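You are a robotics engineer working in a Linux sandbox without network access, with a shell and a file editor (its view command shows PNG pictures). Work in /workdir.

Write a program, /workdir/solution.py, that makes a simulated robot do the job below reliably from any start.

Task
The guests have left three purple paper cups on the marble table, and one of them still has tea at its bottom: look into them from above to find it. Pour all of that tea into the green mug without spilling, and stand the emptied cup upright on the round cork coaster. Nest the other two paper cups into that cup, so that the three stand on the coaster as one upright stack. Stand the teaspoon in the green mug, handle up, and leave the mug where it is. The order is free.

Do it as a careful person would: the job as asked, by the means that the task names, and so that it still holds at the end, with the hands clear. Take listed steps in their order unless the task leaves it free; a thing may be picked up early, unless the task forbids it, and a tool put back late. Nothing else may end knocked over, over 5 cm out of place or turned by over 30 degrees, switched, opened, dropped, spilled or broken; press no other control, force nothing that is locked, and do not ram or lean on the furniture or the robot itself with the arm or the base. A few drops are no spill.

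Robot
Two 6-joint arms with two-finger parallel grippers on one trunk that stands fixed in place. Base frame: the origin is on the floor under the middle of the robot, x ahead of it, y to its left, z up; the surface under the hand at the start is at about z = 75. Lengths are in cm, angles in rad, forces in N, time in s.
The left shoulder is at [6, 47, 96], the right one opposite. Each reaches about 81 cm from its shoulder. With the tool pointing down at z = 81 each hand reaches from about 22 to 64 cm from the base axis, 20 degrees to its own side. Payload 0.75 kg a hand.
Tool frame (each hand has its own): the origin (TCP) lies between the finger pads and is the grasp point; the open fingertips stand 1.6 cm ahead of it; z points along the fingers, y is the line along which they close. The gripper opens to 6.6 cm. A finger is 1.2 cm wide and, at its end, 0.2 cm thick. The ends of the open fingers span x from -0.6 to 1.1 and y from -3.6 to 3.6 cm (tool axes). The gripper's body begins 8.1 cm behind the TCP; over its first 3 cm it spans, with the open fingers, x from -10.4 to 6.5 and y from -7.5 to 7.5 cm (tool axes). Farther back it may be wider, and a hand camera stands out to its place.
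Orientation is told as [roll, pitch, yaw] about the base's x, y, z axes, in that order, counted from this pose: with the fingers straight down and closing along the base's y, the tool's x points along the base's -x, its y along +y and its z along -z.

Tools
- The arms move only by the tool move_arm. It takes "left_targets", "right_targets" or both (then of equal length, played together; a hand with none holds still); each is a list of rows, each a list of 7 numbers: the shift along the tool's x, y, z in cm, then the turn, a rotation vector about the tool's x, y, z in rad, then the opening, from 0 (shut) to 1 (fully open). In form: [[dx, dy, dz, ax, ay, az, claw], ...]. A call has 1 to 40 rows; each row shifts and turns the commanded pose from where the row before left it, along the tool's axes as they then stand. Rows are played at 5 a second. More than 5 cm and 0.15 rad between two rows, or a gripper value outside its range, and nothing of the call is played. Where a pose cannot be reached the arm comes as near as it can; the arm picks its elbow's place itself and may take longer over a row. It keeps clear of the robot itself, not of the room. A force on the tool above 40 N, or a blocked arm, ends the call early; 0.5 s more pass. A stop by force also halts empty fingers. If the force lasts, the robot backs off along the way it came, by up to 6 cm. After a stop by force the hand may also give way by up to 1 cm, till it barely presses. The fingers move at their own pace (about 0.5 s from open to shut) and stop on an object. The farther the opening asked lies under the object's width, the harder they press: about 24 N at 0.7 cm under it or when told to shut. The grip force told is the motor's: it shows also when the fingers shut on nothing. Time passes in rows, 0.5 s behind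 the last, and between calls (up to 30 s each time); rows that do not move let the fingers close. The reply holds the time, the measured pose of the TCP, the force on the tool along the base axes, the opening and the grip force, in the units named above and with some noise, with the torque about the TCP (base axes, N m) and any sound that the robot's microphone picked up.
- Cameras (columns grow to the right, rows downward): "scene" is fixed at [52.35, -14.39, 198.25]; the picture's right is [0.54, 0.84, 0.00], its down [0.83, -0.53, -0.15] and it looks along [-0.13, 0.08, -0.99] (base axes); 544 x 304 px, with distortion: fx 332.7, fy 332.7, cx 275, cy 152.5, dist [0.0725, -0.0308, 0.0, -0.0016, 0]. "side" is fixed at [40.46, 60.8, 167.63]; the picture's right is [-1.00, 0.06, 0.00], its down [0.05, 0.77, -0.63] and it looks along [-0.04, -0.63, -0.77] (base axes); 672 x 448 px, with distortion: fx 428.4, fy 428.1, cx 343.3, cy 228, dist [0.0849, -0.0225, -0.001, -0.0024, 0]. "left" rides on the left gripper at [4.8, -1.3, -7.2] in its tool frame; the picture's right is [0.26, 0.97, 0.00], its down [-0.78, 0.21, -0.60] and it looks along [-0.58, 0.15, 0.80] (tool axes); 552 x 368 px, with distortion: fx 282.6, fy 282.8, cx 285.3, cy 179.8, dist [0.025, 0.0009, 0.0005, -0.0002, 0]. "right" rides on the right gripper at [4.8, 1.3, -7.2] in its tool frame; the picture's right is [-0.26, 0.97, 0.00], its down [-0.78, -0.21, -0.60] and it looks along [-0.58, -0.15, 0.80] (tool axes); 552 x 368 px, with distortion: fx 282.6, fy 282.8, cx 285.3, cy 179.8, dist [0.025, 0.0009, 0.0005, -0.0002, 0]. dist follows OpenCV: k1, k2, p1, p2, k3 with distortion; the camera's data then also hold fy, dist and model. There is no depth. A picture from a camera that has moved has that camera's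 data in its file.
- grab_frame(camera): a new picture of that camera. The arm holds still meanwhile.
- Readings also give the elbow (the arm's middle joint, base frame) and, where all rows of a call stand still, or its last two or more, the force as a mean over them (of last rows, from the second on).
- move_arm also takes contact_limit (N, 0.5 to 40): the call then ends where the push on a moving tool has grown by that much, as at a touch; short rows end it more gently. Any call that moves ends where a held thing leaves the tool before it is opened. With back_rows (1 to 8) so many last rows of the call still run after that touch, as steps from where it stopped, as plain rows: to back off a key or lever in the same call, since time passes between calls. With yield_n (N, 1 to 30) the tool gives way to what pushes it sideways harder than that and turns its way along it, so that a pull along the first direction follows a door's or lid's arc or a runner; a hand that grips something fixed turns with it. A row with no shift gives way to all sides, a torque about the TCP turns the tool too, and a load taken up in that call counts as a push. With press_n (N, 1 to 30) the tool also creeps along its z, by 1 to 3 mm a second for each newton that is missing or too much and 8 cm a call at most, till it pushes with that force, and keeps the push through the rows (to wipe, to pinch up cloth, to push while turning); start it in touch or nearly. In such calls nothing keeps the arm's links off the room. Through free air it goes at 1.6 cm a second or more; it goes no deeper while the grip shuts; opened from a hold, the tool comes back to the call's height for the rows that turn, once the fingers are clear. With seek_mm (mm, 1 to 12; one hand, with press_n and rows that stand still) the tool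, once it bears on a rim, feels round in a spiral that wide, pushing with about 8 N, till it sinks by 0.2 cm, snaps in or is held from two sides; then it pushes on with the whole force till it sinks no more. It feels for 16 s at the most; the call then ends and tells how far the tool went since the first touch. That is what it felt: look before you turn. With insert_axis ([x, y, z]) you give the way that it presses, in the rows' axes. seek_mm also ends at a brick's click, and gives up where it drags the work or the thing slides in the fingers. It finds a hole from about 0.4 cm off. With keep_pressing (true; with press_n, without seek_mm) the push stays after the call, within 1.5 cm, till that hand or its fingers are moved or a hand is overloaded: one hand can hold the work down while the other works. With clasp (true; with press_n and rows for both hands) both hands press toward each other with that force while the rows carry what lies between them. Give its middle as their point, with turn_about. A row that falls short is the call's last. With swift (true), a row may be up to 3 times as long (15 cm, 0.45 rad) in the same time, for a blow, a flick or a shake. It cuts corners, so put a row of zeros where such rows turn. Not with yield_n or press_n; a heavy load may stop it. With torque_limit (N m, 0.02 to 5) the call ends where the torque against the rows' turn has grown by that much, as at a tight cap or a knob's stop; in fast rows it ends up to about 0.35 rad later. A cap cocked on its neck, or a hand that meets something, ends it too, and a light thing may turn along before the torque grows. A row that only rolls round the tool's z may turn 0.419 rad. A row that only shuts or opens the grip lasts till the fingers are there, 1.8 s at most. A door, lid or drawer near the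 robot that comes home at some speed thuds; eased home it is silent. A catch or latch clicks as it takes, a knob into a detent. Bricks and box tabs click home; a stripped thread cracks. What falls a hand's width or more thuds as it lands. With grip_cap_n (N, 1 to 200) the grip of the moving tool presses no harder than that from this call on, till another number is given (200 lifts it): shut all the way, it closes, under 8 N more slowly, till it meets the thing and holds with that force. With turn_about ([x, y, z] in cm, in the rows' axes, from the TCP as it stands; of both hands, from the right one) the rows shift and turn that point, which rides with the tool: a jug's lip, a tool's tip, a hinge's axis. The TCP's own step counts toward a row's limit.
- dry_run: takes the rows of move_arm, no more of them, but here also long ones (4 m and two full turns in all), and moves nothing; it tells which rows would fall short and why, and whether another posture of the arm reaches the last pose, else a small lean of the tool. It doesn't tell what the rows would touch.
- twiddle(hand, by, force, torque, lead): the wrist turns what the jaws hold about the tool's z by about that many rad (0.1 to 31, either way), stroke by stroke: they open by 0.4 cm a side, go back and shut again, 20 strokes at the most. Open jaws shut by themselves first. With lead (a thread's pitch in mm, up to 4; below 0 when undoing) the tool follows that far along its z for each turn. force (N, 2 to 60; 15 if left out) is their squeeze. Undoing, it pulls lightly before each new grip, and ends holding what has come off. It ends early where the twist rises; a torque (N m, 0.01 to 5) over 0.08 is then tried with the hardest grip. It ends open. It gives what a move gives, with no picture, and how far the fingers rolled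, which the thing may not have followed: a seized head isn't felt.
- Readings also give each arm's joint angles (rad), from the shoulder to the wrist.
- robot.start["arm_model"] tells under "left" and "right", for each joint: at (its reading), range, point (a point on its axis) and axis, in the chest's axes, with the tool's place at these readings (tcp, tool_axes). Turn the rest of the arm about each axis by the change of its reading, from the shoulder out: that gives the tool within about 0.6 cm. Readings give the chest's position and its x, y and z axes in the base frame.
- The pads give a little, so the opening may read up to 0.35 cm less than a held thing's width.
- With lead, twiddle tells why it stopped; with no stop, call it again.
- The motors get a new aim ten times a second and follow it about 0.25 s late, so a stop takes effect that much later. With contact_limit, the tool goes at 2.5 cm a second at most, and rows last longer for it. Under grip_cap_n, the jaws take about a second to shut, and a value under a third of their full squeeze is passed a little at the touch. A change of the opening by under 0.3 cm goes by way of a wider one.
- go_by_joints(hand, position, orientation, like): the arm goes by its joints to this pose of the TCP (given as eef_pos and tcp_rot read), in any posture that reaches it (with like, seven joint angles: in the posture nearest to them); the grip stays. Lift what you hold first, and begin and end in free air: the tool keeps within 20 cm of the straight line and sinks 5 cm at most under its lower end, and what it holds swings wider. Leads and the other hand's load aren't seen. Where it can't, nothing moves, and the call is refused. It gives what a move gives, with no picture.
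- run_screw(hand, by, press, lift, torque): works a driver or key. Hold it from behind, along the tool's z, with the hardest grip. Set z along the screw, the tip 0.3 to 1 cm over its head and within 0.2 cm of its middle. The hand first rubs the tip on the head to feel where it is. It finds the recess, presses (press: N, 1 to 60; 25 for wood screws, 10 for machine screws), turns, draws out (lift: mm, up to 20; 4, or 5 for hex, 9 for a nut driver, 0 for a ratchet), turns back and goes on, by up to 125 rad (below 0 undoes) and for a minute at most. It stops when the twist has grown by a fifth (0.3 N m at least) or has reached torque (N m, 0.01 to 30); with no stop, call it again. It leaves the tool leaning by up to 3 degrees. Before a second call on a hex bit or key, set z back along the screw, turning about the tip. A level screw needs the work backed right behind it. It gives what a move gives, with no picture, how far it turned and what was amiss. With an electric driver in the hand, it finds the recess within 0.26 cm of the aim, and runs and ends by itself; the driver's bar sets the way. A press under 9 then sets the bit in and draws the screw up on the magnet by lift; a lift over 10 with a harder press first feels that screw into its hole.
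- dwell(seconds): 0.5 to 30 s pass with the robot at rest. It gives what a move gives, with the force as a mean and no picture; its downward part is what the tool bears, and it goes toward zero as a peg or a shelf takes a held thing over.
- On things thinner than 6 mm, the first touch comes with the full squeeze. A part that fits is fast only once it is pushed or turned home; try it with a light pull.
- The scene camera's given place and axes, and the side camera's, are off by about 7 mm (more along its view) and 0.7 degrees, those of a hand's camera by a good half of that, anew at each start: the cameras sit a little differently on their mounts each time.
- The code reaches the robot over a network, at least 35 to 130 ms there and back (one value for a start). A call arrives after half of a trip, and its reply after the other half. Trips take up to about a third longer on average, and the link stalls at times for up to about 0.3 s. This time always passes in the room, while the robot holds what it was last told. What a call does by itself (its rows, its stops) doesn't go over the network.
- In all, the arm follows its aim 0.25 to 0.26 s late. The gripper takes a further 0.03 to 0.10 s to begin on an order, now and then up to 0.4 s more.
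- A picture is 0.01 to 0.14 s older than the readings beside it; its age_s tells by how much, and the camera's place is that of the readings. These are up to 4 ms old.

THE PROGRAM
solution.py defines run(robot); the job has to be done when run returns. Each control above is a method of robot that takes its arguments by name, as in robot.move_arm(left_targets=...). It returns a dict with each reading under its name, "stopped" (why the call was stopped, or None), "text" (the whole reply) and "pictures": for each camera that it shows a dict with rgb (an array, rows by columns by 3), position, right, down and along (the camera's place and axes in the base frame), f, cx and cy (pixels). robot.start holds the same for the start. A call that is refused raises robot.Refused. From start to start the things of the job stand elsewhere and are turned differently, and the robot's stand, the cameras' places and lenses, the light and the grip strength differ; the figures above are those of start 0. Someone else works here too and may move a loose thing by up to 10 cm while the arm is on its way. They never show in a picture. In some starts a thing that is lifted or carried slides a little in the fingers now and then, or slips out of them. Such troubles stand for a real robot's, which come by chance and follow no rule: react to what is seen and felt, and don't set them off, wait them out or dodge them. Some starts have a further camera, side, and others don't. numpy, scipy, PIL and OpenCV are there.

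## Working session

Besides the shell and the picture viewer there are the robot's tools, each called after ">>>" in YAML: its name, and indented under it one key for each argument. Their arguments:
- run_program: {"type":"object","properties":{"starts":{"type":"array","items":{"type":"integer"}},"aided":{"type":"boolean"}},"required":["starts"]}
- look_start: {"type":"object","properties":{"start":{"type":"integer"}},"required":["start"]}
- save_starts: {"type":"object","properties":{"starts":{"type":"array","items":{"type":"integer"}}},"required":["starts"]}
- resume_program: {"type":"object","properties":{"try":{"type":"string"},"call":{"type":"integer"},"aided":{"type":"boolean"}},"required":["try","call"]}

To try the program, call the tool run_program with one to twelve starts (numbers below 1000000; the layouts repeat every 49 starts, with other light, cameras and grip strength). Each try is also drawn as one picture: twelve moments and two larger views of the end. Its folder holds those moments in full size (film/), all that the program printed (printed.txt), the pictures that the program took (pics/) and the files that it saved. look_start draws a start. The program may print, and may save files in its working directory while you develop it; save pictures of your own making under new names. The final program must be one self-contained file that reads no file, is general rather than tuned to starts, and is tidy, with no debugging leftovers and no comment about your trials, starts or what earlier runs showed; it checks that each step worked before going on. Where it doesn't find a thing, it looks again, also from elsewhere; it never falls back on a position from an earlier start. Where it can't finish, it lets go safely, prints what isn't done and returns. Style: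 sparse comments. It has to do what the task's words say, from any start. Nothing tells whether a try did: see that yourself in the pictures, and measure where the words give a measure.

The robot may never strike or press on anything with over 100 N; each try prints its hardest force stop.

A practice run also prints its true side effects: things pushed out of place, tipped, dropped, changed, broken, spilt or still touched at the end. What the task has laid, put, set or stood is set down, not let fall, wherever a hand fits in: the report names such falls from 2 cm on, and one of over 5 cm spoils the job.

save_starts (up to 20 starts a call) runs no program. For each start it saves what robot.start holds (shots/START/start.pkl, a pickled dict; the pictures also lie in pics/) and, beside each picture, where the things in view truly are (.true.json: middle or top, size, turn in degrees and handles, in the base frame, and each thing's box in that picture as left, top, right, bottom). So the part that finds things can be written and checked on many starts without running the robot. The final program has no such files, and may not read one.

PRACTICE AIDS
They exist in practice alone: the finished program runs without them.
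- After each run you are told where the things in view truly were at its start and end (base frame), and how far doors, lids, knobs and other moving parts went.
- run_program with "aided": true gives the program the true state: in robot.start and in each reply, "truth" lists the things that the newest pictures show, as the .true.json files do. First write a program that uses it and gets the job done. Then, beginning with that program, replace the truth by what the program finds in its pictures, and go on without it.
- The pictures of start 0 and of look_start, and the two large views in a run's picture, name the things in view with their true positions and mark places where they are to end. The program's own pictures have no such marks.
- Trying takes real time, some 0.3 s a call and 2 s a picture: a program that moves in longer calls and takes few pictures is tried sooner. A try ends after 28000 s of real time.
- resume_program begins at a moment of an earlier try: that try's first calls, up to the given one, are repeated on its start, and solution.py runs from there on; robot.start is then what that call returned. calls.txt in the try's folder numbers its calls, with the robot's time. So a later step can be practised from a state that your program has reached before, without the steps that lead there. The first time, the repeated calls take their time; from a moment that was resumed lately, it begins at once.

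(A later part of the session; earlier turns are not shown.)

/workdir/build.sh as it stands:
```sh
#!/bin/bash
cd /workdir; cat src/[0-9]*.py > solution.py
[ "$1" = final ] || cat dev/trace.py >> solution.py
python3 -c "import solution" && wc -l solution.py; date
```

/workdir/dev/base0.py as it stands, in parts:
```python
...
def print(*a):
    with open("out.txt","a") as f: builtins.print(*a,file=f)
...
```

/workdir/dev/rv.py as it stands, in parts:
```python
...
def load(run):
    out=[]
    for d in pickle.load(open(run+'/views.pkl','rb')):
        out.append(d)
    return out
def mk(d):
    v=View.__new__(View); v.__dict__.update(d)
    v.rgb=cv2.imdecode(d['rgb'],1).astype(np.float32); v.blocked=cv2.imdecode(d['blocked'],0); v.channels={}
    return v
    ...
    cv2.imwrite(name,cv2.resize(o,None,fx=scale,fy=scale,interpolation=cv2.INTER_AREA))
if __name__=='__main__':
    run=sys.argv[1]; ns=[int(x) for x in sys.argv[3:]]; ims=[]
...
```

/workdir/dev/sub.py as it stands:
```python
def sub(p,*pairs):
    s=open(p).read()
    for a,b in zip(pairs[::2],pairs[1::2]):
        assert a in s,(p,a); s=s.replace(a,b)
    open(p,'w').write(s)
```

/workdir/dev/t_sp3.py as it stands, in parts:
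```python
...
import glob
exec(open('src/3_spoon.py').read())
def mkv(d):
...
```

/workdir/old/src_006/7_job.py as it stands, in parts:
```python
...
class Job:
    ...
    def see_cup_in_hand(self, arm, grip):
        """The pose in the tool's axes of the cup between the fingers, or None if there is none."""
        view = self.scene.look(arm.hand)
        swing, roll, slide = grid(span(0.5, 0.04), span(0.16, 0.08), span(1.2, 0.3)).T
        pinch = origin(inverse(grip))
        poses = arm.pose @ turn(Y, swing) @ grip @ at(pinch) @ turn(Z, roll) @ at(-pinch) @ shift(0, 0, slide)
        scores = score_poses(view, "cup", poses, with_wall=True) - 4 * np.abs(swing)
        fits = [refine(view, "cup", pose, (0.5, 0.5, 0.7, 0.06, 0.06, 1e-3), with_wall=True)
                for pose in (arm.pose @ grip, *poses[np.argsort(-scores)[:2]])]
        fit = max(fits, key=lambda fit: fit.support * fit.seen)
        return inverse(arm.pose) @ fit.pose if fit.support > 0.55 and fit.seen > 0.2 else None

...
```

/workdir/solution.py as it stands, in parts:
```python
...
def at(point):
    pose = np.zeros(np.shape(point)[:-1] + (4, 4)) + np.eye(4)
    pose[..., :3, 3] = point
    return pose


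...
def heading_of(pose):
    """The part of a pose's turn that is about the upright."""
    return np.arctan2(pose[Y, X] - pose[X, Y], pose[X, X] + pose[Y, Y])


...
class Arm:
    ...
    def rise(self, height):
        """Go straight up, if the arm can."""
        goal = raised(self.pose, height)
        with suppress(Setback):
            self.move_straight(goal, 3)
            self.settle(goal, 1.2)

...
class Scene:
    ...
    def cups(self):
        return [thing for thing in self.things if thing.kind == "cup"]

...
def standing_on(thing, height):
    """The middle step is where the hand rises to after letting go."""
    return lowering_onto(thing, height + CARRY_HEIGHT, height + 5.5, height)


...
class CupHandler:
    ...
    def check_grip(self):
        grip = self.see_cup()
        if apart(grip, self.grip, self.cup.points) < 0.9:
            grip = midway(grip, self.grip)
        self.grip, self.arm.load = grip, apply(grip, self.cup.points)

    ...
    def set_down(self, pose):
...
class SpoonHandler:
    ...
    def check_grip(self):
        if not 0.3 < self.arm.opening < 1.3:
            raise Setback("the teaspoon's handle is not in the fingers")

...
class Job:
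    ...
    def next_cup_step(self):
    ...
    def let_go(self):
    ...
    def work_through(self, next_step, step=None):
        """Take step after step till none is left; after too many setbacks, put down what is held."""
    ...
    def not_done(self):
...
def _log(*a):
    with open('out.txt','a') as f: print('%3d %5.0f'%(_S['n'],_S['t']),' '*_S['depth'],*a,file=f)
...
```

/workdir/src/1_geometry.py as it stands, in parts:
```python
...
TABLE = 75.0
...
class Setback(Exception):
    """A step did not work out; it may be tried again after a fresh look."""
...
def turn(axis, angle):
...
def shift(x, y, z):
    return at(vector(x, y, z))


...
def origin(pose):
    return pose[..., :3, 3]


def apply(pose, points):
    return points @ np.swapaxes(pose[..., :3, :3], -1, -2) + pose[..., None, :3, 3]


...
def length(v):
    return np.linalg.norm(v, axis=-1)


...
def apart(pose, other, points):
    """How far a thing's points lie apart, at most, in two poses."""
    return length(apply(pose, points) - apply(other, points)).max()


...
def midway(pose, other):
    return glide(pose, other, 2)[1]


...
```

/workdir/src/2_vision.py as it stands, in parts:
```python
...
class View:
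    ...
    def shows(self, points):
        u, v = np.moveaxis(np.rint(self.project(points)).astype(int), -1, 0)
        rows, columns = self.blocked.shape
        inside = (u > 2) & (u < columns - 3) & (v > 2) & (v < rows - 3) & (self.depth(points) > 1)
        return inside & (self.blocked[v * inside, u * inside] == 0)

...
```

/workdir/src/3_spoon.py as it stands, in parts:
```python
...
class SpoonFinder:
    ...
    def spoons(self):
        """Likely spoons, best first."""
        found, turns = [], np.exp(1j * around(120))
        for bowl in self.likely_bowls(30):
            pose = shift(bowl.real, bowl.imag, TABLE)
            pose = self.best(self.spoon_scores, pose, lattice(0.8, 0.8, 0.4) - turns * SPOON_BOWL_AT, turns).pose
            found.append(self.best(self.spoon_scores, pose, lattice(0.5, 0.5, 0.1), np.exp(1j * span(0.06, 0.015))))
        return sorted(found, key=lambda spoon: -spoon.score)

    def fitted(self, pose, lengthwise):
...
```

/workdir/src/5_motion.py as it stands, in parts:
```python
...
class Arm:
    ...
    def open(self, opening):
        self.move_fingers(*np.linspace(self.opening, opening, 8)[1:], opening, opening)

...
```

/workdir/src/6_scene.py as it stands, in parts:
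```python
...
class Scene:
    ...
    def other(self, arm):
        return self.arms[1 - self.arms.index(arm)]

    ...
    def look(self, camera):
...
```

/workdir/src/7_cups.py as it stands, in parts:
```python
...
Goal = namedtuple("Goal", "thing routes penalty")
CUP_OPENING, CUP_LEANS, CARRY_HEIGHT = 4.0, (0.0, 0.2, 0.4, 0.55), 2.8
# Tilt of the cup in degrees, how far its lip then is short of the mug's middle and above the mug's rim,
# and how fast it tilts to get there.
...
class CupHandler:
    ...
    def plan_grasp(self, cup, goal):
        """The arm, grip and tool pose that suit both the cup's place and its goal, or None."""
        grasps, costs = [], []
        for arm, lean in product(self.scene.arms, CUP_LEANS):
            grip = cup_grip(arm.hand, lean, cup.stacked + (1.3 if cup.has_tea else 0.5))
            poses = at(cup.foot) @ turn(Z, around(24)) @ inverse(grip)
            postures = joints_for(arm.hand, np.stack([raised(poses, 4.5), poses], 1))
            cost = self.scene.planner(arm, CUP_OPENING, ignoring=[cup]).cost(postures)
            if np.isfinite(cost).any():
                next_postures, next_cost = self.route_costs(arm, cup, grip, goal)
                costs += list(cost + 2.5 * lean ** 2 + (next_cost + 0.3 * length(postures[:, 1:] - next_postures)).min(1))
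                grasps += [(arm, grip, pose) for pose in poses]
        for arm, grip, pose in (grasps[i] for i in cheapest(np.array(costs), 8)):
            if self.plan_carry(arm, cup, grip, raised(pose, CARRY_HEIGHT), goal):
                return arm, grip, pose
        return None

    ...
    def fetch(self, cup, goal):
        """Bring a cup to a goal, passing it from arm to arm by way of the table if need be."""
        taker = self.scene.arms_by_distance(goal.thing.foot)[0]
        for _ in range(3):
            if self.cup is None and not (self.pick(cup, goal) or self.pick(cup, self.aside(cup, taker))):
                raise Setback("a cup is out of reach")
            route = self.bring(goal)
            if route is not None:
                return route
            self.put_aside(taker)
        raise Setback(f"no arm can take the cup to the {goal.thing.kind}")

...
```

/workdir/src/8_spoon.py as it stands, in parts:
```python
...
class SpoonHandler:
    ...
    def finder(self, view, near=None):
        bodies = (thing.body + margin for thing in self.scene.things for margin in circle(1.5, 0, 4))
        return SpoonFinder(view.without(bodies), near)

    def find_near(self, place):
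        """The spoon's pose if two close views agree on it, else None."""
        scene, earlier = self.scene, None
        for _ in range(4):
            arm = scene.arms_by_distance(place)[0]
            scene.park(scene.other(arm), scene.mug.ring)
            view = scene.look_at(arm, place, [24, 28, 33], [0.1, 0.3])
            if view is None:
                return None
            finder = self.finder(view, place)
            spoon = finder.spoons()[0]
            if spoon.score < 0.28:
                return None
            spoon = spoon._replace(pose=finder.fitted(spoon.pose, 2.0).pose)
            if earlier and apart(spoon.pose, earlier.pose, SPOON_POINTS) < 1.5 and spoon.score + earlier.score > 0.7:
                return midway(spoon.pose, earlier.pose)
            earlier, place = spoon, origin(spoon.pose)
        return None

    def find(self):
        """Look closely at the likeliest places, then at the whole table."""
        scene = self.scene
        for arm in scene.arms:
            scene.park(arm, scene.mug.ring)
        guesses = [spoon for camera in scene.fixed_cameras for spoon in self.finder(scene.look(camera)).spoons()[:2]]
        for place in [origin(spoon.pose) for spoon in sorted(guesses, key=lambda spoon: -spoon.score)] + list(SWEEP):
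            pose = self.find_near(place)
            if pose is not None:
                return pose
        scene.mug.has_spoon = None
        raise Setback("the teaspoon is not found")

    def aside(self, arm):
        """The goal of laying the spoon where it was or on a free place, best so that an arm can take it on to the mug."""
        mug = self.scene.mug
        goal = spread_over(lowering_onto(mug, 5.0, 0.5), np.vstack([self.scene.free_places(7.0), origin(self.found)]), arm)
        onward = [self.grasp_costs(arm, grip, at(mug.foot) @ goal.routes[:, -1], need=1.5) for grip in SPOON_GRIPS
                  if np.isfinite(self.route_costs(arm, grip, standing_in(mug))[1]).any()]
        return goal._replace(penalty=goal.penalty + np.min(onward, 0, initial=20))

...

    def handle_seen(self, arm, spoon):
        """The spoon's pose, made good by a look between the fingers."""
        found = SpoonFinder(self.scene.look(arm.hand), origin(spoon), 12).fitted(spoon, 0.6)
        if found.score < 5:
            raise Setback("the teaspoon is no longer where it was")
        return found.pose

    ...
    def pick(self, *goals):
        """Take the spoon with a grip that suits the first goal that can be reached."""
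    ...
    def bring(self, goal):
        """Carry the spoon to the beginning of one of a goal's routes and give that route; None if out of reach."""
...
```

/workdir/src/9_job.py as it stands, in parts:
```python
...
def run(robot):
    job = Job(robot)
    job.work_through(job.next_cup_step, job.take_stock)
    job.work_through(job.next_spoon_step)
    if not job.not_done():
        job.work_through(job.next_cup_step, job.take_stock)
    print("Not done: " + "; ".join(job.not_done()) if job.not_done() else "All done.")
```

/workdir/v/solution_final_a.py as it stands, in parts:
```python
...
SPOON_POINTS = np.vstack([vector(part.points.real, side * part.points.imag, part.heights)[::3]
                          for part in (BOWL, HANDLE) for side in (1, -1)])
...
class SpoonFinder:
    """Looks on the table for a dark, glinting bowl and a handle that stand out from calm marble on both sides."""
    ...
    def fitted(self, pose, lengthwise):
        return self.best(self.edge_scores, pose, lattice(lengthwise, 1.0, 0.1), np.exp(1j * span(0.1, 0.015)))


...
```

View /workdir/v/x85.png

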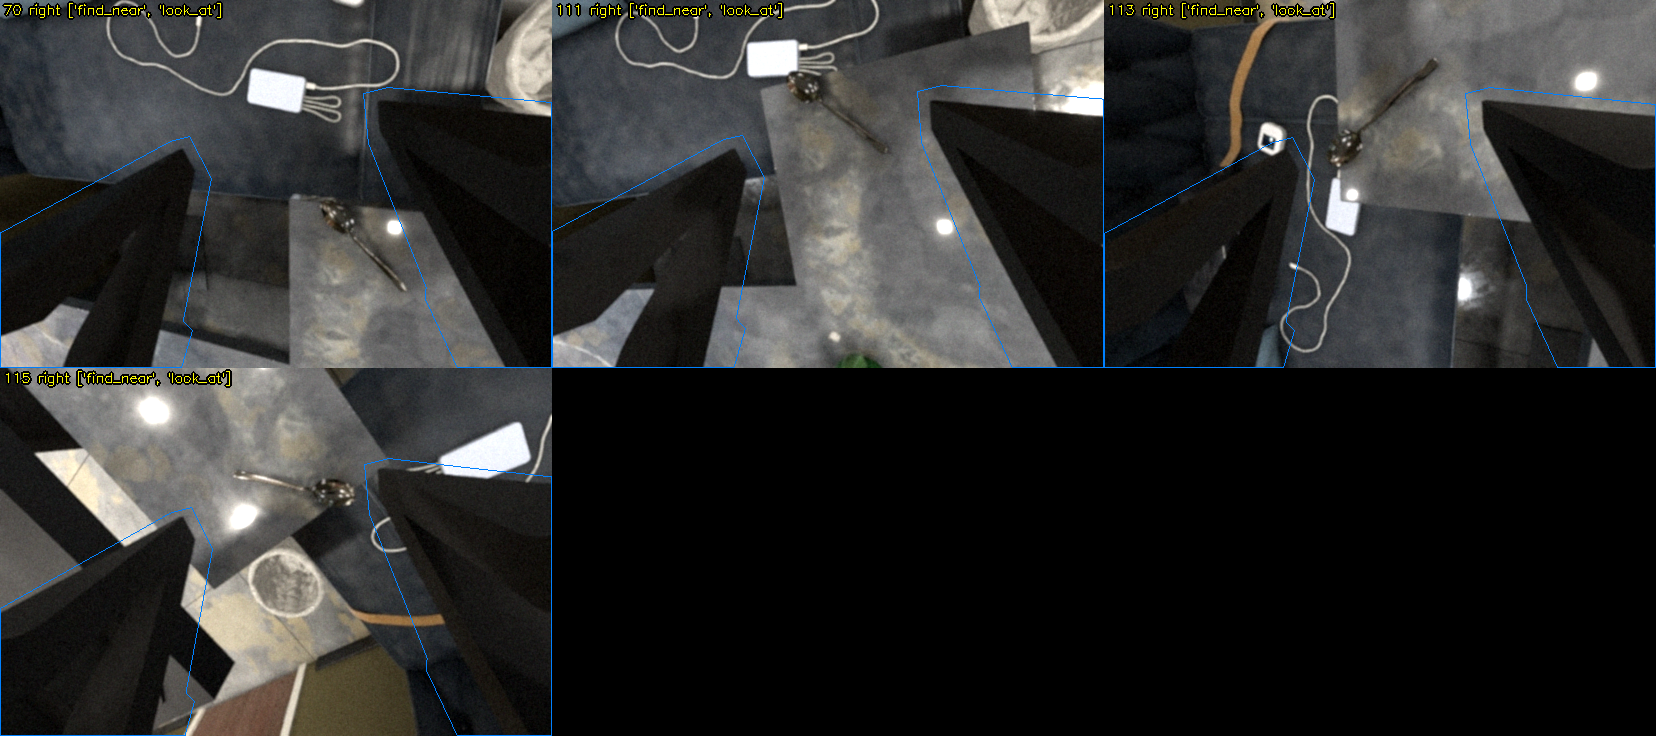

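```bash
cd /workdir && cat > dev/t_sp4.py <<'EOF'
import re,glob,numpy as np
T=[];F=[];H=[]
for f in sorted(glob.glob('runs/0[345]*/out.txt')):
    L=open(f).read().split('\n')
    for i,l in enumerate(L):
        m=re.search(r"spoons z(\d+) \[\('\[(\S+) (\S+)\]', (\S+), (\S+)\),.*'true', '\[(\S+) (\S+) (\S+)\]', (\S+),",l)
        if m and int(m[1])<130:
            z,x,y,a,s,tx,ty,tz,ta=map(float,m.groups())
            e=re.search(r"handle .* -> \('\[(\S+) (\S+)\]', (\S+)\) (\S+) ",L[i+1])
            es=float(e[4]) if e else np.nan
            ok=np.hypot(x-tx,y-ty)<3 and abs((a-ta+180)%360-180)<15
            (T if ok else F).append((s,es,f.split('/')[1],l.split()[0],np.hypot(x-tx,y-ty)))
print('true',len(T)); print(sorted([(t[0],t[1],t[2][4:]) for t in T])[:40])
print('false',len(F)); print(sorted([(t[0],t[1],t[2][4:],round(t[4])) for t in F])[-40:])
print('true edge',np.sort([t[1] for t in T])[:20])
EOF
python3 dev/t_sp4.py; grep -n "handle\|SETBACK\|spoon plan" runs/053_start56/out.txt | head -50; python3 dev/rv.py runs/053_start56 v/x56.png 89 134 177 226
```

```text
true 159
[(0.2, nan, 'start85'), (0.27, nan, 'start85'), (0.27, nan, 'start85'), (0.29, 5.96, 'start85'), (0.29, 7.66, 'start85'), (0.29, 8.26, 'start85'), (0.29, 8.66, 'start85'), (0.31, 7.16, 'start85'), (0.31, 7.83, 'start85'), (0.31, 9.68, 'start85'), (0.33, 8.28, 'start149'), (0.34, 7.95, 'start85'), (0.35, 7.12, 'start85'), (0.35, 10.45, 'start56'), (0.36, 8.07, 'start85'), (0.36, 8.93, 'start85'), (0.37, 7.2, 'start85'), (0.37, 8.62, 'start85'), (0.37, 10.08, 'start85'), (0.38, 5.91, 'start85'), (0.38, 6.71, 'start56'), (0.38, 7.59, 'start147'), (0.38, 9.12, 'start85'), (0.38, 9.84, 'start85'), (0.39, 7.42, 'start149'), (0.39, 8.03, 'start165'), (0.39, 8.09, 'start85'), (0.39, 9.0, 'start179'),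 (0.4, 8.78, 'start32'), (0.4, 10.84, 'start154'), (0.4, 11.33, 'start79'), (0.42, 10.37, 'start179'), (0.42, 10.81, 'start56'), (0.43, 6.81, 'start92'), (0.43, 8.12, 'start38'), (0.43, 9.69, 'start32'), (0.43, 12.92, 'start155'), (0.44, 8.39, 'start165'), (0.44, 10.19, 'start56'), (0.44, 13.4, 'start155')]
false 71
[(0.19, nan, 'start85', 93), (0.19, nan, 'start85', 99), (0.19, nan, 'start85', 106), (0.2, nan, 'start85', 18), (0.2, nan, 'start85', 23), (0.2, nan, 'start85', 87), (0.21, nan, 'start92', 114), (0.22, nan, 'start85', 22), (0.22, nan, 'start85', 25), (0.23, nan, 'start85', 16), (0.24, nan, 'start85', 12), (0.24, nan, 'start85', 17), (0.24, nan, 'start85', 21), (0.24, nan, 'start85', 24), (0.24, nan, 'start85', 31), (0.24, nan, 'start85', 93), (0.25, nan, 'start85', 15), (0.25, nan, 'start85', 98), (0.26, nan, 'start85', 9), (0.26, nan, 'start85', 14), (0.26, nan, 'start85', 18), (0.26, nan, 'start85', 19), (0.26, nan, 'start85', 24), (0.26, nan, 'start85', 24), (0.26, nan, 'start85', 95), (0.26, nan, 'start85', 119), (0.27, nan, 'start85', 31), (0.27, nan, 'start85', 34), (0.27, nan, 'start85', 36), (0.28, 5.33, 'start92', 109), (0.29, 5.37, 'start85', 18), (0.29, 5.77, 'start85', 19), (0.29, 7.21, 'start85', 29), (0.3, 4.25, 'start85', 6), (0.3, 4.83, 'start85', 22), (0.3, 5.83, 'start85', 36), (0.31, 4.7, 'start92', 111), (0.31, 7.36, 'start85', 30), (0.35, 6.62, 'start85', 97), (0.36, 5.27, 'start85', 101)]
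true edge [5.91 5.96 6.71 6.71 6.81 6.98 7.12 7.16 7.2  7.32 7.42 7.59 7.59 7.66
 7.73 7.83 7.95 8.03 8.06 8.07]
57: 81   150    handle ('[35.5 -53.7]', -50) -> ('[35.9 -54.5]', -48) 10.19 ('true', '[35.3 -54.6 75.7]', -48.0, 0, [75.0, 76.4])
59: 83   154    handle ('[34.7 -53.3]', -49) -> ('[35.9 -54.3]', -48) 11.78 ('true', '[35.3 -54.6 75.7]', -48.0, 0, [75.0, 76.4])
70: 89   165   handle ('[35.9 -54.4]', -48) -> ('[35.3 -54.8]', -52) 3.49 ('true', '[35.3 -54.6 75.7]', -48.0, 0, [75.0, 76.4])
71: 89   165   SETBACK pick the teaspoon is no longer where it was
80: 99   184    handle ('[35.4 -53.8]', -49) -> ('[35.7 -54.2]', -48) 9.51 ('true', '[35.3 -54.6 75.7]', -48.0, 0, [75.0, 76.4])
82:101   188    handle ('[35.2 -53.8]', -51) -> ('[35.8 -54.2]', -48) 10.45 ('true', '[35.3 -54.6 75.7]', -48.0, 0, [75.0, 76.4])
91:106   199   handle ('[35.8 -54.2]', -48) -> ('[35.8 -54.6]', -47) 9.94 ('true', '[35.3 -54.6 75.7]', -48.0, 0, [75.0, 76.4])
94:108   201   handle ('[35.8 -54.6]', -47) -> ('[35.7 -54.5]', -48) 9.75 ('true', '[35.3 -54.6 75.7]', -48.0, 0, [75.0, 76.4])
122:127   240    handle ('[35.0 -53.3]', -50) -> ('[35.5 -53.9]', -48) 10.81 ('true', '[35.0 -54.2 75.7]', -48.0, 5, [74.9, 76.5])
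124:129   245    handle ('[34.8 -53.1]', -48) -> ('[35.4 -53.8]', -48) 9.73 ('true', '[35.0 -54.2 75.7]', -48.0, 5, [74.9, 76.5])
133:134   259   handle ('[35.4 -53.8]', -48) -> ('[35.6 -53.8]', -48) 4.55 ('true', '[35.0 -54.2 75.7]', -48.0, 5, [74.9, 76.5])
134:134   259   SETBACK pick the teaspoon is no longer where it was
143:144   279    handle ('[34.9 -52.8]', -49) -> ('[35.7 -54.0]', -48) 8.80 ('true', '[35.0 -54.2 75.7]', -48.0, 5, [74.9, 76.5])
145:146   283    handle ('[34.7 -53.0]', -52) -> ('[35.5 -53.8]', -48) 10.22 ('true', '[35.0 -54.2 75.7]', -48.0, 5, [74.9, 76.5])
154:150   291   handle ('[35.6 -53.9]', -48) -> ('[35.6 -54.2]', -47) 8.60 ('true', '[35.0 -54.2 75.7]', -48.0, 5, [74.9, 76.5])
158:153   294   handle ('[35.6 -54.2]', -47) -> ('[35.6 -54.0]', -48) 8.15 ('true', '[35.0 -54.2 75.7]', -48.0, 5, [74.9, 76.5])
185:171   327    handle ('[35.6 -53.6]', -46) -> ('[35.6 -53.7]', -47) 11.30 ('true', '[34.9 -53.9 75.7]', -48.0, 0, [75.0, 76.4])
187:173   332    handle ('[34.7 -53.1]', -50) -> ('[35.3 -53.5]', -47) 9.17 ('true', '[34.9 -53.9 75.7]', -48.0, 0, [75.0, 76.4])
196:177   338   handle ('[35.4 -53.6]', -47) -> ('[35.4 -53.4]', -45) 4.62 ('true', '[34.9 -53.9 75.7]', -48.0, 0, [75.0, 76.4])
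197:177   338   SETBACK pick the teaspoon is no longer where it was
206:187   358    handle ('[35.2 -53.4]', -50) -> ('[35.4 -53.6]', -47) 10.21 ('true', '[34.9 -53.9 75.7]', -48.0, 0, [75.0, 76.4])
208:189   361    handle ('[35.0 -53.3]', -49) -> ('[35.2 -53.5]', -48) 11.04 ('true', '[34.9 -53.9 75.7]', -48.0, 0, [75.0, 76.4])
218:194   372   handle ('[35.3 -53.5]', -48) -> ('[35.4 -53.6]', -48) 9.53 ('true', '[34.9 -53.9 75.7]', -48.0, 0, [75.0, 76.4])
221:196   374   handle ('[35.4 -53.6]', -48) -> ('[35.3 -53.8]', -47) 8.03 ('true', '[34.9 -53.9 75.7]', -48.0, 0, [75.0, 76.4])
251:217   414    handle ('[35.0 -52.7]', -50) -> ('[35.5 -53.7]', -48) 8.88 ('true', '[35.0 -53.8 75.7]', -48.0, 5, [74.9, 76.5])
253:219   417    handle ('[34.7 -52.8]', -51) -> ('[35.5 -53.6]', -48) 9.13 ('true', '[35.0 -53.8 75.7]', -48.0, 5, [74.9, 76.5])
263:224   428   handle ('[35.5 -53.6]', -48) -> ('[35.3 -53.3]', -48) 5.66 ('true', '[35.0 -53.8 75.7]', -48.0, 5, [74.9, 76.5])
266:226   430   handle ('[35.3 -53.3]', -48) -> ('[35.1 -53.1]', -49) 4.71 ('true', '[35.0 -53.8 75.7]', -48.0, 5, [74.9, 76.5])
267:226   430   SETBACK pick the teaspoon is no longer where it was
276:236   451    handle ('[35.1 -53.1]', -48) -> ('[35.5 -53.5]', -48) 6.71 ('true', '[35.0 -53.8 75.7]', -48.0, 5, [74.9, 76.5])
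278:238   454    handle ('[35.2 -53.1]', -49) -> ('[35.7 -53.6]', -48) 7.73 ('true', '[35.0 -53.8 75.7]', -48.0, 5, [74.9, 76.5])
287:242   464   handle ('[35.6 -53.6]', -48) -> ('[35.4 -53.6]', -48) 6.69 ('true', '[35.0 -53.8 75.7]', -48.0, 5, [74.9, 76.5])
290:244   466   handle ('[35.4 -53.6]', -48) -> ('[35.4 -53.8]', -46) 6.06 ('true', '[35.0 -53.8 75.7]', -48.0, 5, [74.9, 76.5])
```

View /workdir/v/x56.png

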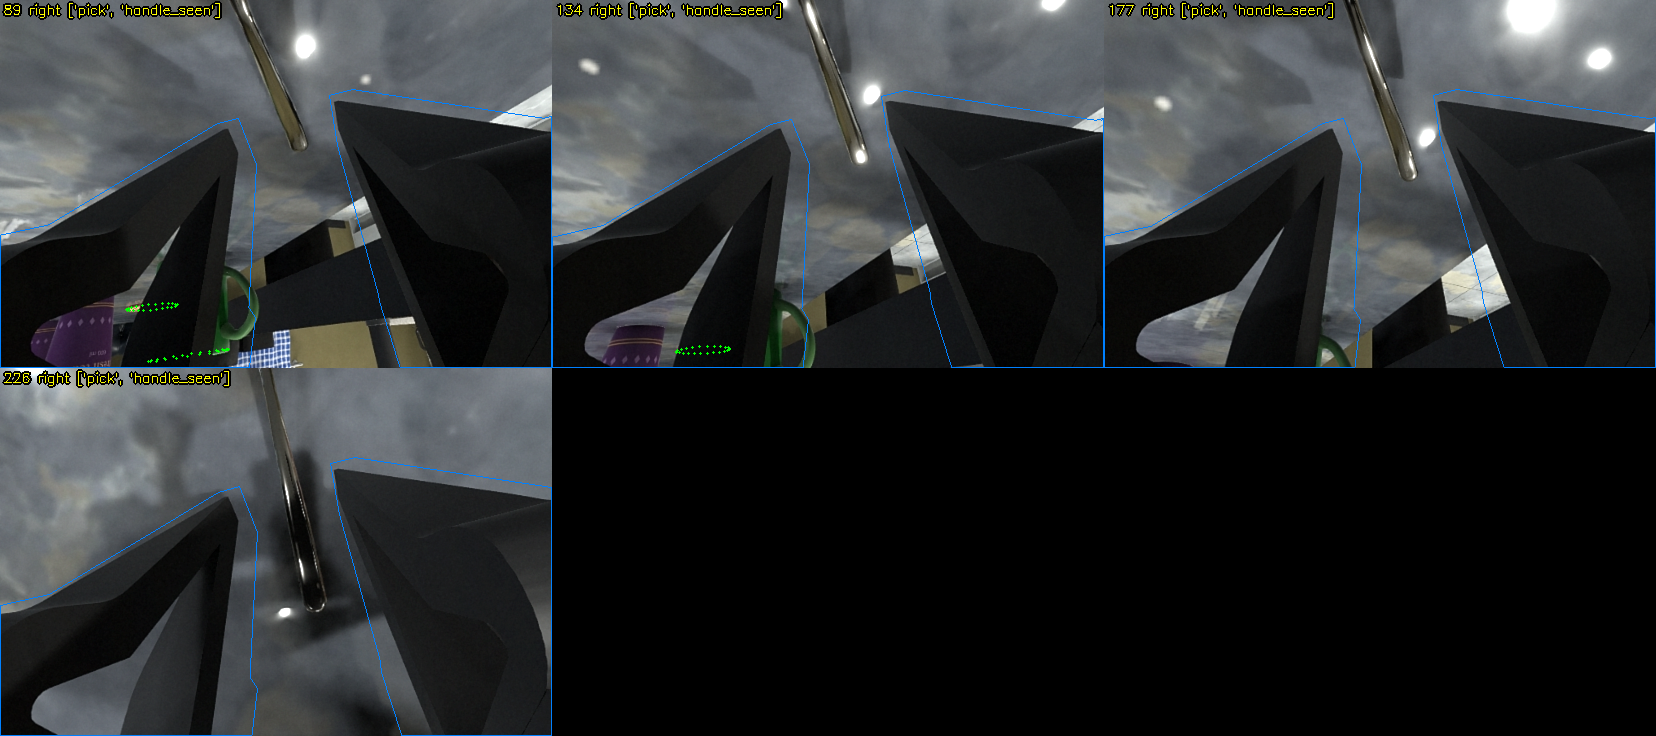

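```bash
cd /workdir && cat > dev/t_sp5.py <<'EOF'
import sys,glob,re; sys.path.insert(0,'dev')
from rv import *
from multiprocessing import Pool
def one(run):
    out=[]
    try: V=load(run)
    except Exception: return out
    L=open(run+'/out.txt').read().split('\n')
    for d in V:
        if d['why'][-1]!='handle_seen': continue
        l=[l for l in L if 'handle (' in l and l.split()[0]==str(d['n'])]
        if not l: continue
        m=re.search(r"handle \('\[(\S+) (\S+)\]', (\S+)\)",l[0]); x,y,a=map(float,m.groups())
        v=mk(d); P=shift(x,y,TABLE)@turn(Z,np.radians(a))
        f=SpoonFinder(v,origin(P),12); s=f.fitted(P,0.6)
        seen=v.shows(apply(s.pose,SPOON_POINTS)).mean()
        fs=[]
        for q in (shift(0,2.2,0),shift(0,-2.2,0),turn(Z,0.7),turn(Z,-0.7)):
            g=f.fitted(P@q,0.6); fs.append((round(g.score,1),round(v.shows(apply(g.pose,SPOON_POINTS)).mean(),2)))
        out.append((round(s.score,1),round(seen,2),run[5:],d['n'],fs))
    return out
if __name__=='__main__':
    R=[x for r in Pool(6).map(one,sorted(glob.glob('runs/044*')+glob.glob('runs/05*'))) for x in r]
    print(len(R))
    for r in sorted(R)[:22]: print(*[str(x).replace('np.float64','').replace('np.float32','') for x in r])
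    F=np.array([f for r in R for f in r[4]]); print('false',np.percentile(F[:,0],[50,90,95,99,100]))
EOF
python3 dev/t_sp5.py
```

```text
111
3.6 0.5 053_start56 89 [((0.6), (0.31)), ((1.4), (0.5)), ((1.5), (0.31)), ((1.3), (0.38))]
4.4 0.5 053_start56 134 [((0.7), (0.31)), ((1.0), (0.5)), ((1.4), (0.38)), ((1.4), (0.38))]
5.0 0.5 053_start56 177 [((0.7), (0.31)), ((1.5), (0.5)), ((1.6), (0.44)), ((1.8), (0.31))]
5.3 0.5 053_start56 224 [((3.1), (0.56)), ((1.9), (0.5)), ((1.6), (0.5)), ((1.3), (0.31))]
5.4 0.5 053_start56 226 [((3.6), (0.5)), ((3.3), (0.5)), ((1.7), (0.38)), ((1.5), (0.25))]
5.8 0.5 044_start166 203 [((2.8), (0.19)), ((0.8), (0.25)), ((1.4), (0.31)), ((1.5), (0.31))]
5.8 0.5 053_start85 237 [((0.7), (0.19)), ((1.4), (0.31)), ((1.5), (0.38)), ((1.7), (0.19))]
5.9 0.81 053_start85 267 [((2.0), (0.5)), ((2.9), (1.0)), ((2.5), (0.56)), ((2.7), (0.88))]
5.9 1.0 044_start151 179 [((2.7), (0.5)), ((3.7), (1.0)), ((2.1), (0.56)), ((3.4), (0.69))]
5.9 1.0 053_start56 244 [((2.2), (0.31)), ((3.5), (0.62)), ((3.6), (0.62)), ((2.1), (0.88))]
6.0 0.5 053_start77 101 [((0.7), (0.56)), ((0.5), (0.5)), ((1.3), (0.44)), ((1.3), (0.38))]
6.0 0.5 053_start77 103 [((1.1), (0.5)), ((1.1), (0.44)), ((1.4), (0.5)), ((1.5), (0.38))]
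6.2 0.5 053_start79 91 [((2.0), (0.44)), ((2.1), (0.5)), ((1.3), (0.31)), ((1.5), (0.25))]
6.3 0.5 053_start77 151 [((1.6), (0.5)), ((0.8), (0.5)), ((1.1), (0.38)), ((1.4), (0.38))]
6.3 0.88 053_start56 242 [((2.2), (0.56)), ((3.1), (0.88)), ((2.8), (0.62)), ((1.7), (0.56))]
6.5 0.94 053_start85 201 [((2.3), (0.75)), ((2.5), (0.94)), ((2.3), (0.44)), ((2.8), (0.62))]
6.5 1.0 053_start77 182 [((3.1), (0.62)), ((2.9), (0.94)), ((1.8), (0.56)), ((2.5), (0.69))]
6.6 0.5 044_start166 201 [((2.7), (0.31)), ((0.9), (0.31)), ((1.7), (0.38)), ((1.4), (0.25))]
6.6 0.5 053_start85 234 [((0.7), (0.5)), ((1.2), (0.5)), ((1.6), (0.31)), ((1.7), (0.31))]
6.6 0.88 044_start151 177 [((1.9), (0.62)), ((2.0), (1.0)), ((2.3), (0.62)), ((2.2), (0.81))]
6.8 0.5 053_start77 154 [((0.7), (0.31)), ((1.0), (0.31)), ((1.4), (0.31)), ((1.2), (0.25))]
6.8 0.5 053_start79 156 [((1.2), (0.5)), ((2.0), (0.5)), ((1.5), (0.31)), ((1.3), (0.25))]
false [2.20000005 3.47000003 3.79999995 4.19999981 5.4000001 ]
```

```bash
cd /workdir && cat dev/lean_test.py; cat dev/sub.py; cat dev/spoon_only.py; cat dev/ghost.py; cat dev/fake.py | head -60; grep -n "in hand\|LEAN\|lean" runs/053_start77/out.txt | head -20
```

```text
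def _run(robot):
    global SPOON_GRIPS, CUP_LEANS
    job = Job(robot); sc=job.scene
    job.work_through(lambda: job.find_lost if sc.lost else job.calibrate if job.uncalibrated else None, job.take_stock)
    far=max(sc.cups,key=lambda c:c.foot[0]); sc.inspect(far)
    for lean in (0.7,0.85):
        CUP_LEANS=(lean,); _log('TRY cup',lean)
        try:
            if not job.cups.pick(far,standing_on(far,0)): _log('RES cup',lean,'no plan'); continue
            job.cups.arm.rise(5); job.cups.check_grip()
            job.cups.set_down(at(far.foot)@turn(Z,heading_of(job.cups.pose))); _log('RES cup',lean,'ok')
        except Setback as e:
            _log('RES cup',lean,e)
            with suppress(Setback): job.let_go()
    G=list(zip(product((-0.45, -0.3, -0.15, 0.1, 0.25, 0.4, 0.55),(0,1)),SPOON_GRIPS)); sp=job.spoon; arm=sc.arms[1]
    for name,g in G[:6]+G[-2:]:
        try:
            if sp.found is None: sp.found=sp.find()
            if not sp.grasp_costs(arm,g[None],sp.found)[0]<3: continue
            sp.plan_grasp=lambda *a:(arm,g); sp.pick(None)
            back=at(origin(sp.found))@turn(Z,heading_of(arm.pose@g)); sp.found=None
            arm.rise(4); sp.check_grip(); x,t=_true('spoon',np.zeros(3)); _log('RES spoon',name,'ok',arm.opening,t and t['tilt'])
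            P=raised(back,0.4)@inverse(g); arm.move_straight(P,4); arm.settle(P,0.3); sp.release(); arm.rise(6)
        except Setback as e:
            _log('RES spoon',name,e); sp.found=None
            with suppress(Setback): job.take_stock()
def sub(p,*pairs):
    s=open(p).read()
    for a,b in zip(pairs[::2],pairs[1::2]):
        assert a in s,(p,a); s=s.replace(a,b)
    open(p,'w').write(s)

def _run(robot):
    job = Job(robot)
    job.work_through(lambda: job.find_lost if job.scene.lost else job.calibrate if job.uncalibrated else None, job.take_stock)
    job.scene.mug.has_tea = True
    def check():
        x,t=_true('spoon',np.zeros(3)); job.scene.inspect(job.scene.mug); job.scene.mug.has_tea=True
        job.scene.look('scene'); x,t=_true('spoon',np.zeros(3))
        job.scene.mug.has_spoon = bool(t is not None and x[2]>79)
    job.check_mug=check
    job.work_through(job.next_spoon_step)
    print('spoon', job.scene.mug.has_spoon)
_pl=Arm.play
def _play(s,poses,openings):
    try: _pl(s,poses,openings)
    finally:
        if s.pose[2,3]<79.5: _log('   play z %.2f aimed %.2f'%(s.pose[2,3],s.aimed_pose[2,3]),'xy',_f(origin(s.pose)[:2]),'open',s.opening,'F',_f(s.readings[s.hand+'_ft_force'],0),'T',_f(s.readings[s.hand+'_torque']))
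Arm.play=_play

_ll=looks_like
def looks_like(view,kind,pose):
    if kind=='cup' and view.camera=='scene' and np.median(view.channel('warm'))<-12:
        r=RINGS[kind]; w=view.values('warm',apply(pose,circle(r.radius-0.1,r.height,48))); l=view.values('light',apply(pose,circle(r.radius-0.1,r.height,48)))
        if len(w)>40 and 25<np.median(w)<35 and np.percentile(l,70)>65: return True
    return _ll(view,kind,pose)
import sys,pickle,json,glob,types,time,traceback; sys.path.insert(0,'/workdir')
import numpy as np
S=types.ModuleType('S'); exec(compile(''.join(open(f).read() for f in sorted(glob.glob('/workdir/src/[0-9]*.py'))),'/workdir/solution.py','exec'),S.__dict__)
globals().update({k:v for k,v in S.__dict__.items() if not k.startswith('__')})
def layout(i):
    L={'cup':[]}; seen=set()
    for f in glob.glob(f'/workdir/shots/{i}/pics/*.true.json'):
        j=json.load(open(f)); j=j['things'] if isinstance(j,dict) else j
        for t in j:
            if 'centre' not in t: continue
            c=np.array(t['centre'],float); key=(t['name'],tuple(c))
            if key in seen: continue
            seen.add(key); a=np.radians(t['yaw']); c[2]=75
            if t['name']=='used paper cup': L['cup'].append(c)
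            elif t['name']=='mug': L['mug']=c-1.87*np.array([np.cos(a),np.sin(a),0])
            elif t['name']=='coaster': L['coaster']=c
            elif t['name']=='teaspoon': L['spoon']=at(c)@turn(Z,a)
    L.setdefault('coaster',np.array([30,40,75.])); L['cup'].sort(key=lambda c:length(c-L['mug']))
    return L
def jiggle(L,seed):
    rng=np.random.default_rng(seed); P=L['cup']+[L['mug'],L['coaster'],L['spoon'][:3,3]]
    L['spoon'][:3,:3]=turn(Z,rng.uniform(0,7))[:3,:3]
    for p in P:
        for _ in range(50):
            a=rng.uniform(0,7); q=p+rng.uniform(3,10)*np.array([np.cos(a),np.sin(a),0])
            if q[0]>26 and min(length((q-o)[:2]) for o in P if o is not p)>12.5 and 23<min(length((q-shoulder(h))[:2]) for h in SIDE)<66: p[:]=q; break
class Fake:
    class Refused(Exception): pass
    def __init__(s,i):
        s.start=pickle.load(open(f'/workdir/shots/{i}/start.pkl','rb')); s.r={k:v for k,v in s.start.items() if k!='pictures'}
        s.cmd={h:read_pose(s.r,h) for h in SIDE}; s.t=0; s.n=0; s.qs=[]
    def move_arm(s,**kw):
        s.n+=1
        for h in SIDE:
            rows=kw.get(h+'_targets')
            if rows is None: continue
            assert len(rows)<=40
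            for r in np.array(rows):
                assert length(r[:3])<=5 and length(r[3:6])<=0.15,r
                s.cmd[h]=s.cmd[h]@nudge(r[:6]); s.t+=0.2; s.qs.append(joints_for(h,s.cmd[h]))
            s.t+=0.6
            s.r[h+'_eef_pos']=origin(s.cmd[h]); s.r[h+'_tcp_rot']=Rotation.from_matrix((s.cmd[h]@turn(Y,np.pi))[:3,:3]).as_euler('xyz')
            s.r[h+'_opening']=max(r[6]*6.6,0.5); s.r[h+'_gripper_force']=25
        s.r['stopped']=None; s.r['text']=''; s.r['time']=s.t
        return dict(s.r)
    def dwell(s,seconds): s.t+=seconds; return dict(s.r)
def stub(L):
    def find(s):
        for t,p in zip(list(s.lost),L['cup']+[L['mug'],L['coaster']]): t.stands_at(p); s.things.append(t); s.lost.remove(t)
        s.places_on_table=[t.mark for t in s.things]
    Scene.find_lost=find; Scene.look=lambda s,c:types.SimpleNamespace(camera=c); Scene.sight_all=lambda s,v:None
    def sight(s,v,t,*k):
        if s.survey.doubt[t.mark[2]]>1: t.stands_at(t.foot+0.6*UP)
        return True
    Scene.sight=sight
    Scene.confirm=lambda s,*a,**k:0.0; SpoonHandler.finder=lambda s,*a,**k:types.SimpleNamespace(spoons=lambda:[Spoon(L['spoon'],1)],fitted=lambda p,a:Spoon(p,1)); SpoonHandler.handle_seen=lambda s,a,p:p
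    def rel(s):
        P=s.arm.pose@s.grip; L['in']=P[2,3]>78; L['spoon']=at(np.r_[P[:2,3],75])@turn(Z,heading_of(P)); PL.append('sp:'+s.arm.hand[0]+'%.0f'%(10*np.arcsin(s.grip[2,0]))); _rel(s)
    SpoonHandler.release=rel; S.shows_handle_in_tea=lambda *a:bool(L.get('in',False))
    n=[0]
15: 42    95   plan ('left', 'lean -0.69')
22: 56   115   in hand: pinch [-4.31 -0.19 14.72] turned [-0.6 0.4 -0.9] tilt 0.9 true 1 err [0.72 0.39 -0.01] open 0.32 33.7
24: 58   118  in hand: pinch [-4.31 -0.19 14.69] turned [-0.4 0.2 0.1] tilt 1.1 true 1 err [0.71 0.42 0.03] open 0.32 32.8
27: 61   123   in hand: pinch [-4.28 -0.19 14.75] turned [-0.3 0.1 -0.1] tilt 0.4 true 1 err [0.61 0.39 0.00] open 0.32 33.2
35: 67   136   plan ('left', 'lean -0.84')
41: 77   152   in hand: pinch [-4.27 -0.17 14.82] turned [-0.7 1.0 3.5] tilt 1.3 true 2 err [0.70 0.59 -0.01] open 0.42 32.4
43: 79   155  in hand: pinch [-4.25 -0.17 14.80] turned [-0.6 1.0 1.4] tilt 1.7 true 2 err [0.66 0.48 0.01] open 0.42 33.1
46: 82   160   in hand: pinch [-4.29 -0.17 14.84] turned [-0.2 -0.1 1.0] tilt 0.4 true 1 err [0.66 0.60 0.08] open 0.42 32.9
```

```bash
cd /workdir && python3 - <<'EOF'
import sys; sys.path.insert(0,'dev')
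from sub import sub
sub('src/7_cups.py',
'CUP_OPENING, CUP_LEANS, CARRY_HEIGHT = 4.0, (0.0, 0.2, 0.4, 0.55), 2.8\n',
'CUP_OPENING, CARRY_HEIGHT = 4.0, 2.8\nCUP_LEANS, FAR_LEANS = (0.0, 0.2, 0.4, 0.55), (0.7, 0.85)\n',
'''        grasps, costs = [], []
        for arm, lean in product(self.scene.arms, CUP_LEANS):
''','''        grasps, costs = [], []
        pouring = goal.thing is self.scene.mug
        for arm, lean in product(self.scene.arms, CUP_LEANS if pouring or cup.stacked else CUP_LEANS + FAR_LEANS):
''',
'''            if self.cup is None and not (self.pick(cup, goal) or self.pick(cup, self.aside(cup, taker))):
                raise Setback("a cup is out of reach")
            route = self.bring(goal)
            if route is not None:
                return route
''','''            if self.cup or self.pick(cup, goal):
                route = self.bring(goal)
                if route is not None:
                    return route
            elif not self.pick(cup, self.aside(cup, taker)):
                raise Setback("a cup is out of reach")
''')
sub('src/8_spoon.py',
'''if two close views agree on it, else None."""
        scene, earlier = self.scene, None
        for _ in range(4):
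''','''if enough close views agree on it, else None."""
        scene, agreeing = self.scene, []
        for _ in range(5):
''',
'''            if spoon.score < 0.28:
                return None
            spoon = spoon._replace(pose=finder.fitted(spoon.pose, 2.0).pose)
            if earlier and apart(spoon.pose, earlier.pose, SPOON_POINTS) < 1.5 and spoon.score + earlier.score > 0.7:
                return midway(spoon.pose, earlier.pose)
            earlier, place = spoon, origin(spoon.pose)
''','''            if spoon.score < 0.24:
                return None
            spoon = spoon._replace(pose=finder.fitted(spoon.pose, 2.0).pose)
            agreeing = [other for other in agreeing if apart(spoon.pose, other.pose, SPOON_POINTS) < 1.5] + [spoon]
            if len(agreeing) > 1 and sum(spoon.score - 0.1 for spoon in agreeing) > 0.5:
                return midway(spoon.pose, agreeing[-2].pose)
            place = origin(spoon.pose)
''',
'.spoons()[:2]]','.spoons()[:3]]',
'''        found = SpoonFinder(self.scene.look(arm.hand), origin(spoon), 12).fitted(spoon, 0.6)
        if found.score < 5:
''','''        view = self.scene.look(arm.hand)
        found = SpoonFinder(view, origin(spoon), 12).fitted(spoon, 0.6)
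        if found.score < 1 + 4 * view.shows(apply(found.pose, SPOON_POINTS)).mean():
''')
sub('src/3_spoon.py',
'''        """Likely spoons, best first."""''','''        """Likely spoons, each at a place of its own, best first."""''',
'''        return sorted(found, key=lambda spoon: -spoon.score)
''','''        found.sort(key=lambda spoon: -spoon.score)
        return [spoon for i, spoon in enumerate(found)
                if all(length(origin(spoon.pose) - origin(better.pose)) > 5 for better in found[:i])]
''')
EOF
sed -n 60,100p dev/fake.py; ./build.sh final; time python3 dev/fake.py $(ls shots | sort -n | awk '$1<44' | tr '\n' ' ') 2>&1 | tail -50
```

```text
    n=[0]
    def tea(v,k,foot):
        if k=='mug': return True
        if length(foot-L['cup'][0])<1 and not n[0]: n[0]=1; return True
        return False
    S.shows_tea=tea; CupHandler.see_cup=lambda j:j.grip; Arm.settle=lambda *a,**k:None; S.JOINT_FRICTION[:]=0
    Arm.feel_down=lambda a,h:a.move_straight(raised(a.pose,-1)); S.print=lambda *a:OUT.append(' '.join(map(str,a)))
_rel=SpoonHandler.release; OUT=[]
PL=[]
_pg=CupHandler.plan_grasp
def pg(s,cup,goal):
    r=_pg(s,cup,goal); PL.append(goal.thing.kind[:2]+':'+(r[0].hand[0]+'%.0f'%(10*abs(np.arcsin(r[1][0,2]))) if r else '-')); return r
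CupHandler.plan_grasp=pg
if __name__=='__main__':
    for i in map(int,sys.argv[1:]):
        L=layout(i%100); PL.clear(); i<100 or jiggle(L,i); stub(L); r=Fake(i%100); t=time.time()
        try: OUT.clear(); run(r); res='|'.join(dict.fromkeys(OUT))
        except Setback as e: res=str(e)+' '+' '.join(x.name for x in traceback.extract_tb(e.__traceback__)[2:])
        print(i,res,' '.join(PL),'sim %.0f calls %d cpu %.0f'%(r.t,r.n,time.time()-t),L['cup'][0][:2],L['mug'][:2].round())
1764 solution.py
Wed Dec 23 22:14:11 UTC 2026
0 All done. mu:r0 co:l0 cu:l0 cu:l4 sp:r4 sim 324 calls 104 cpu 8 [39.8 -1.3] [ 40. -20.]
1 All done. mu:l2 cu:l0 cu:l0 sp:r4 sim 309 calls 93 cpu 6 [38.3 18.8] [43. -1.]
2 All done. mu:l0 cu:l0 cu:l0 sp:r4 sim 308 calls 96 cpu 8 [31.3 15.8] [35.  3.]
3 All done. mu:l0 cu:l0 cu:l0 sp:r6 sim 309 calls 95 cpu 7 [32.7 16.2] [37.  1.]
4 All done. mu:l0 cu:l0 cu:l0 sp:r4 sim 312 calls 94 cpu 8 [37.  17.7] [36. -2.]
5 All done. mu:l0 cu:l0 cu:l2 sp:r4 sim 324 calls 96 cpu 5 [36.1  7.9] [ 25. -10.]
6 All done. mu:r5 co:l0 cu:l0 cu:l0 sp:r6 sim 318 calls 104 cpu 7 [39.9  9.8] [43. -9.]
7 All done. mu:r0 co:l0 cu:l0 cu:l0 sp:r1 sim 322 calls 105 cpu 7 [40.9 -5. ] [ 31. -25.]
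8 All done. mu:l2 cu:l0 cu:l4 sp:r4 sim 298 calls 92 cpu 8 [42.3 22.5] [49. -2.]
9 All done. mu:- cu:l4 mu:r2 co:l2 cu:l0 cu:l4 sp:r1 sim 353 calls 115 cpu 10 [46.4 11.2] [ 46. -15.]
10 All done. mu:r4 co:l0 cu:l4 cu:l0 sp:r4 sim 314 calls 104 cpu 6 [44.8  2.2] [ 37. -19.]
11 All done. mu:l2 cu:l0 cu:l0 sp:r1 sim 293 calls 93 cpu 5 [29.9 14. ] [46. -2.]
12 All done. mu:l0 cu:l0 cu:l0 sp:r1 sim 320 calls 95 cpu 8 [42.  22.8] [49.  7.]
13 All done. mu:r5 co:l0 cu:l4 cu:l0 sp:r4 sim 311 calls 104 cpu 6 [43.4  7.5] [47. -9.]
14 All done. mu:r0 co:l0 cu:l0 cu:l0 sp:r6 sim 367 calls 110 cpu 7 [31.   4.4] [ 25. -15.]
15 All done. mu:l0 cu:l0 cu:l0 sp:r3 sim 289 calls 94 cpu 6 [40.4 13.9] [ 31. -11.]
16 All done. mu:l0 cu:l0 cu:l4 sp:r1 sim 319 calls 94 cpu 6 [40.3 20.1] [43.  8.]
17 All done. mu:l2 cu:l0 cu:l0 sp:r6 sim 308 calls 94 cpu 5 [37.9 20.6] [38. -6.]
18 All done. mu:r5 co:l0 cu:l0 cu:l0 sp:r1 sim 333 calls 104 cpu 7 [32.6 12.2] [ 38. -14.]
19 All done. mu:r5 co:l0 cu:l0 cu:l0 sp:r3 sp:r4 sim 372 calls 125 cpu 8 [50.2  3.1] [ 43. -20.]
32 All done. mu:r0 co:l0 cu:l0 cu:l2 sp:r-4 sp:r3 sim 379 calls 125 cpu 8 [31.8  1.8] [ 40. -21.]
38 All done. mu:l0 cu:l0 cu:l0 sp:r4 sim 323 calls 97 cpu 7 [32.  19.4] [33.  9.]
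real	2m34.452s
user	2m34.489s
sys	0m3.765s
```

```bash
cd /workdir && nproc; for k in 1 2 3; do (OMP_NUM_THREADS=1 python3 dev/fake.py $(for i in $(seq 0 19) 32 38; do echo $((k*100+i)); done) > v/fake$k.txt 2>&1 &) ; done; sleep 280; cat v/fake[123].txt | wc -l; cat v/fake[123].txt | grep -v "^[0-9]* All done" ; cat v/fake[123].txt | grep "[lr][78]"
```

```text
2
66
```

```bash
cd /workdir && cat > dev/lean_tea.py <<'EOF'

def _run(robot):
    global CUP_LEANS, FAR_LEANS
    job = Job(robot); sc=job.scene
    job.work_through(lambda: job.next_cup_step() if job.tea_cup is None else None, job.take_stock)
    keep=CUP_LEANS,FAR_LEANS; cup=job.tea_cup
    for lean in (0.7,0.85):
        CUP_LEANS,FAR_LEANS=(lean,),(); _log('TRY cup',lean)
        try:
            if not job.cups.pick(cup,standing_on(cup,0)): _log('RES cup',lean,'no plan'); continue
            job.cups.arm.rise(3); job.cups.check_grip()
            job.cups.set_down(at(cup.foot)@turn(Z,heading_of(job.cups.pose))); _log('RES cup',lean,'ok')
        except Setback as e:
            _log('RES cup',lean,e)
            with suppress(Setback): job.let_go()
    CUP_LEANS,FAR_LEANS=keep
    job.work_through(job.next_cup_step, job.take_stock)
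    job.work_through(job.next_spoon_step)
    if not job.not_done():
        job.work_through(job.next_cup_step, job.take_stock)
    print("Not done: " + "; ".join(job.not_done()) if job.not_done() else "All done.")
EOF
./build.sh && cat dev/lean_tea.py >> solution.py
```

```text
1870 solution.py
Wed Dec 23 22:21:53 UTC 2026
```

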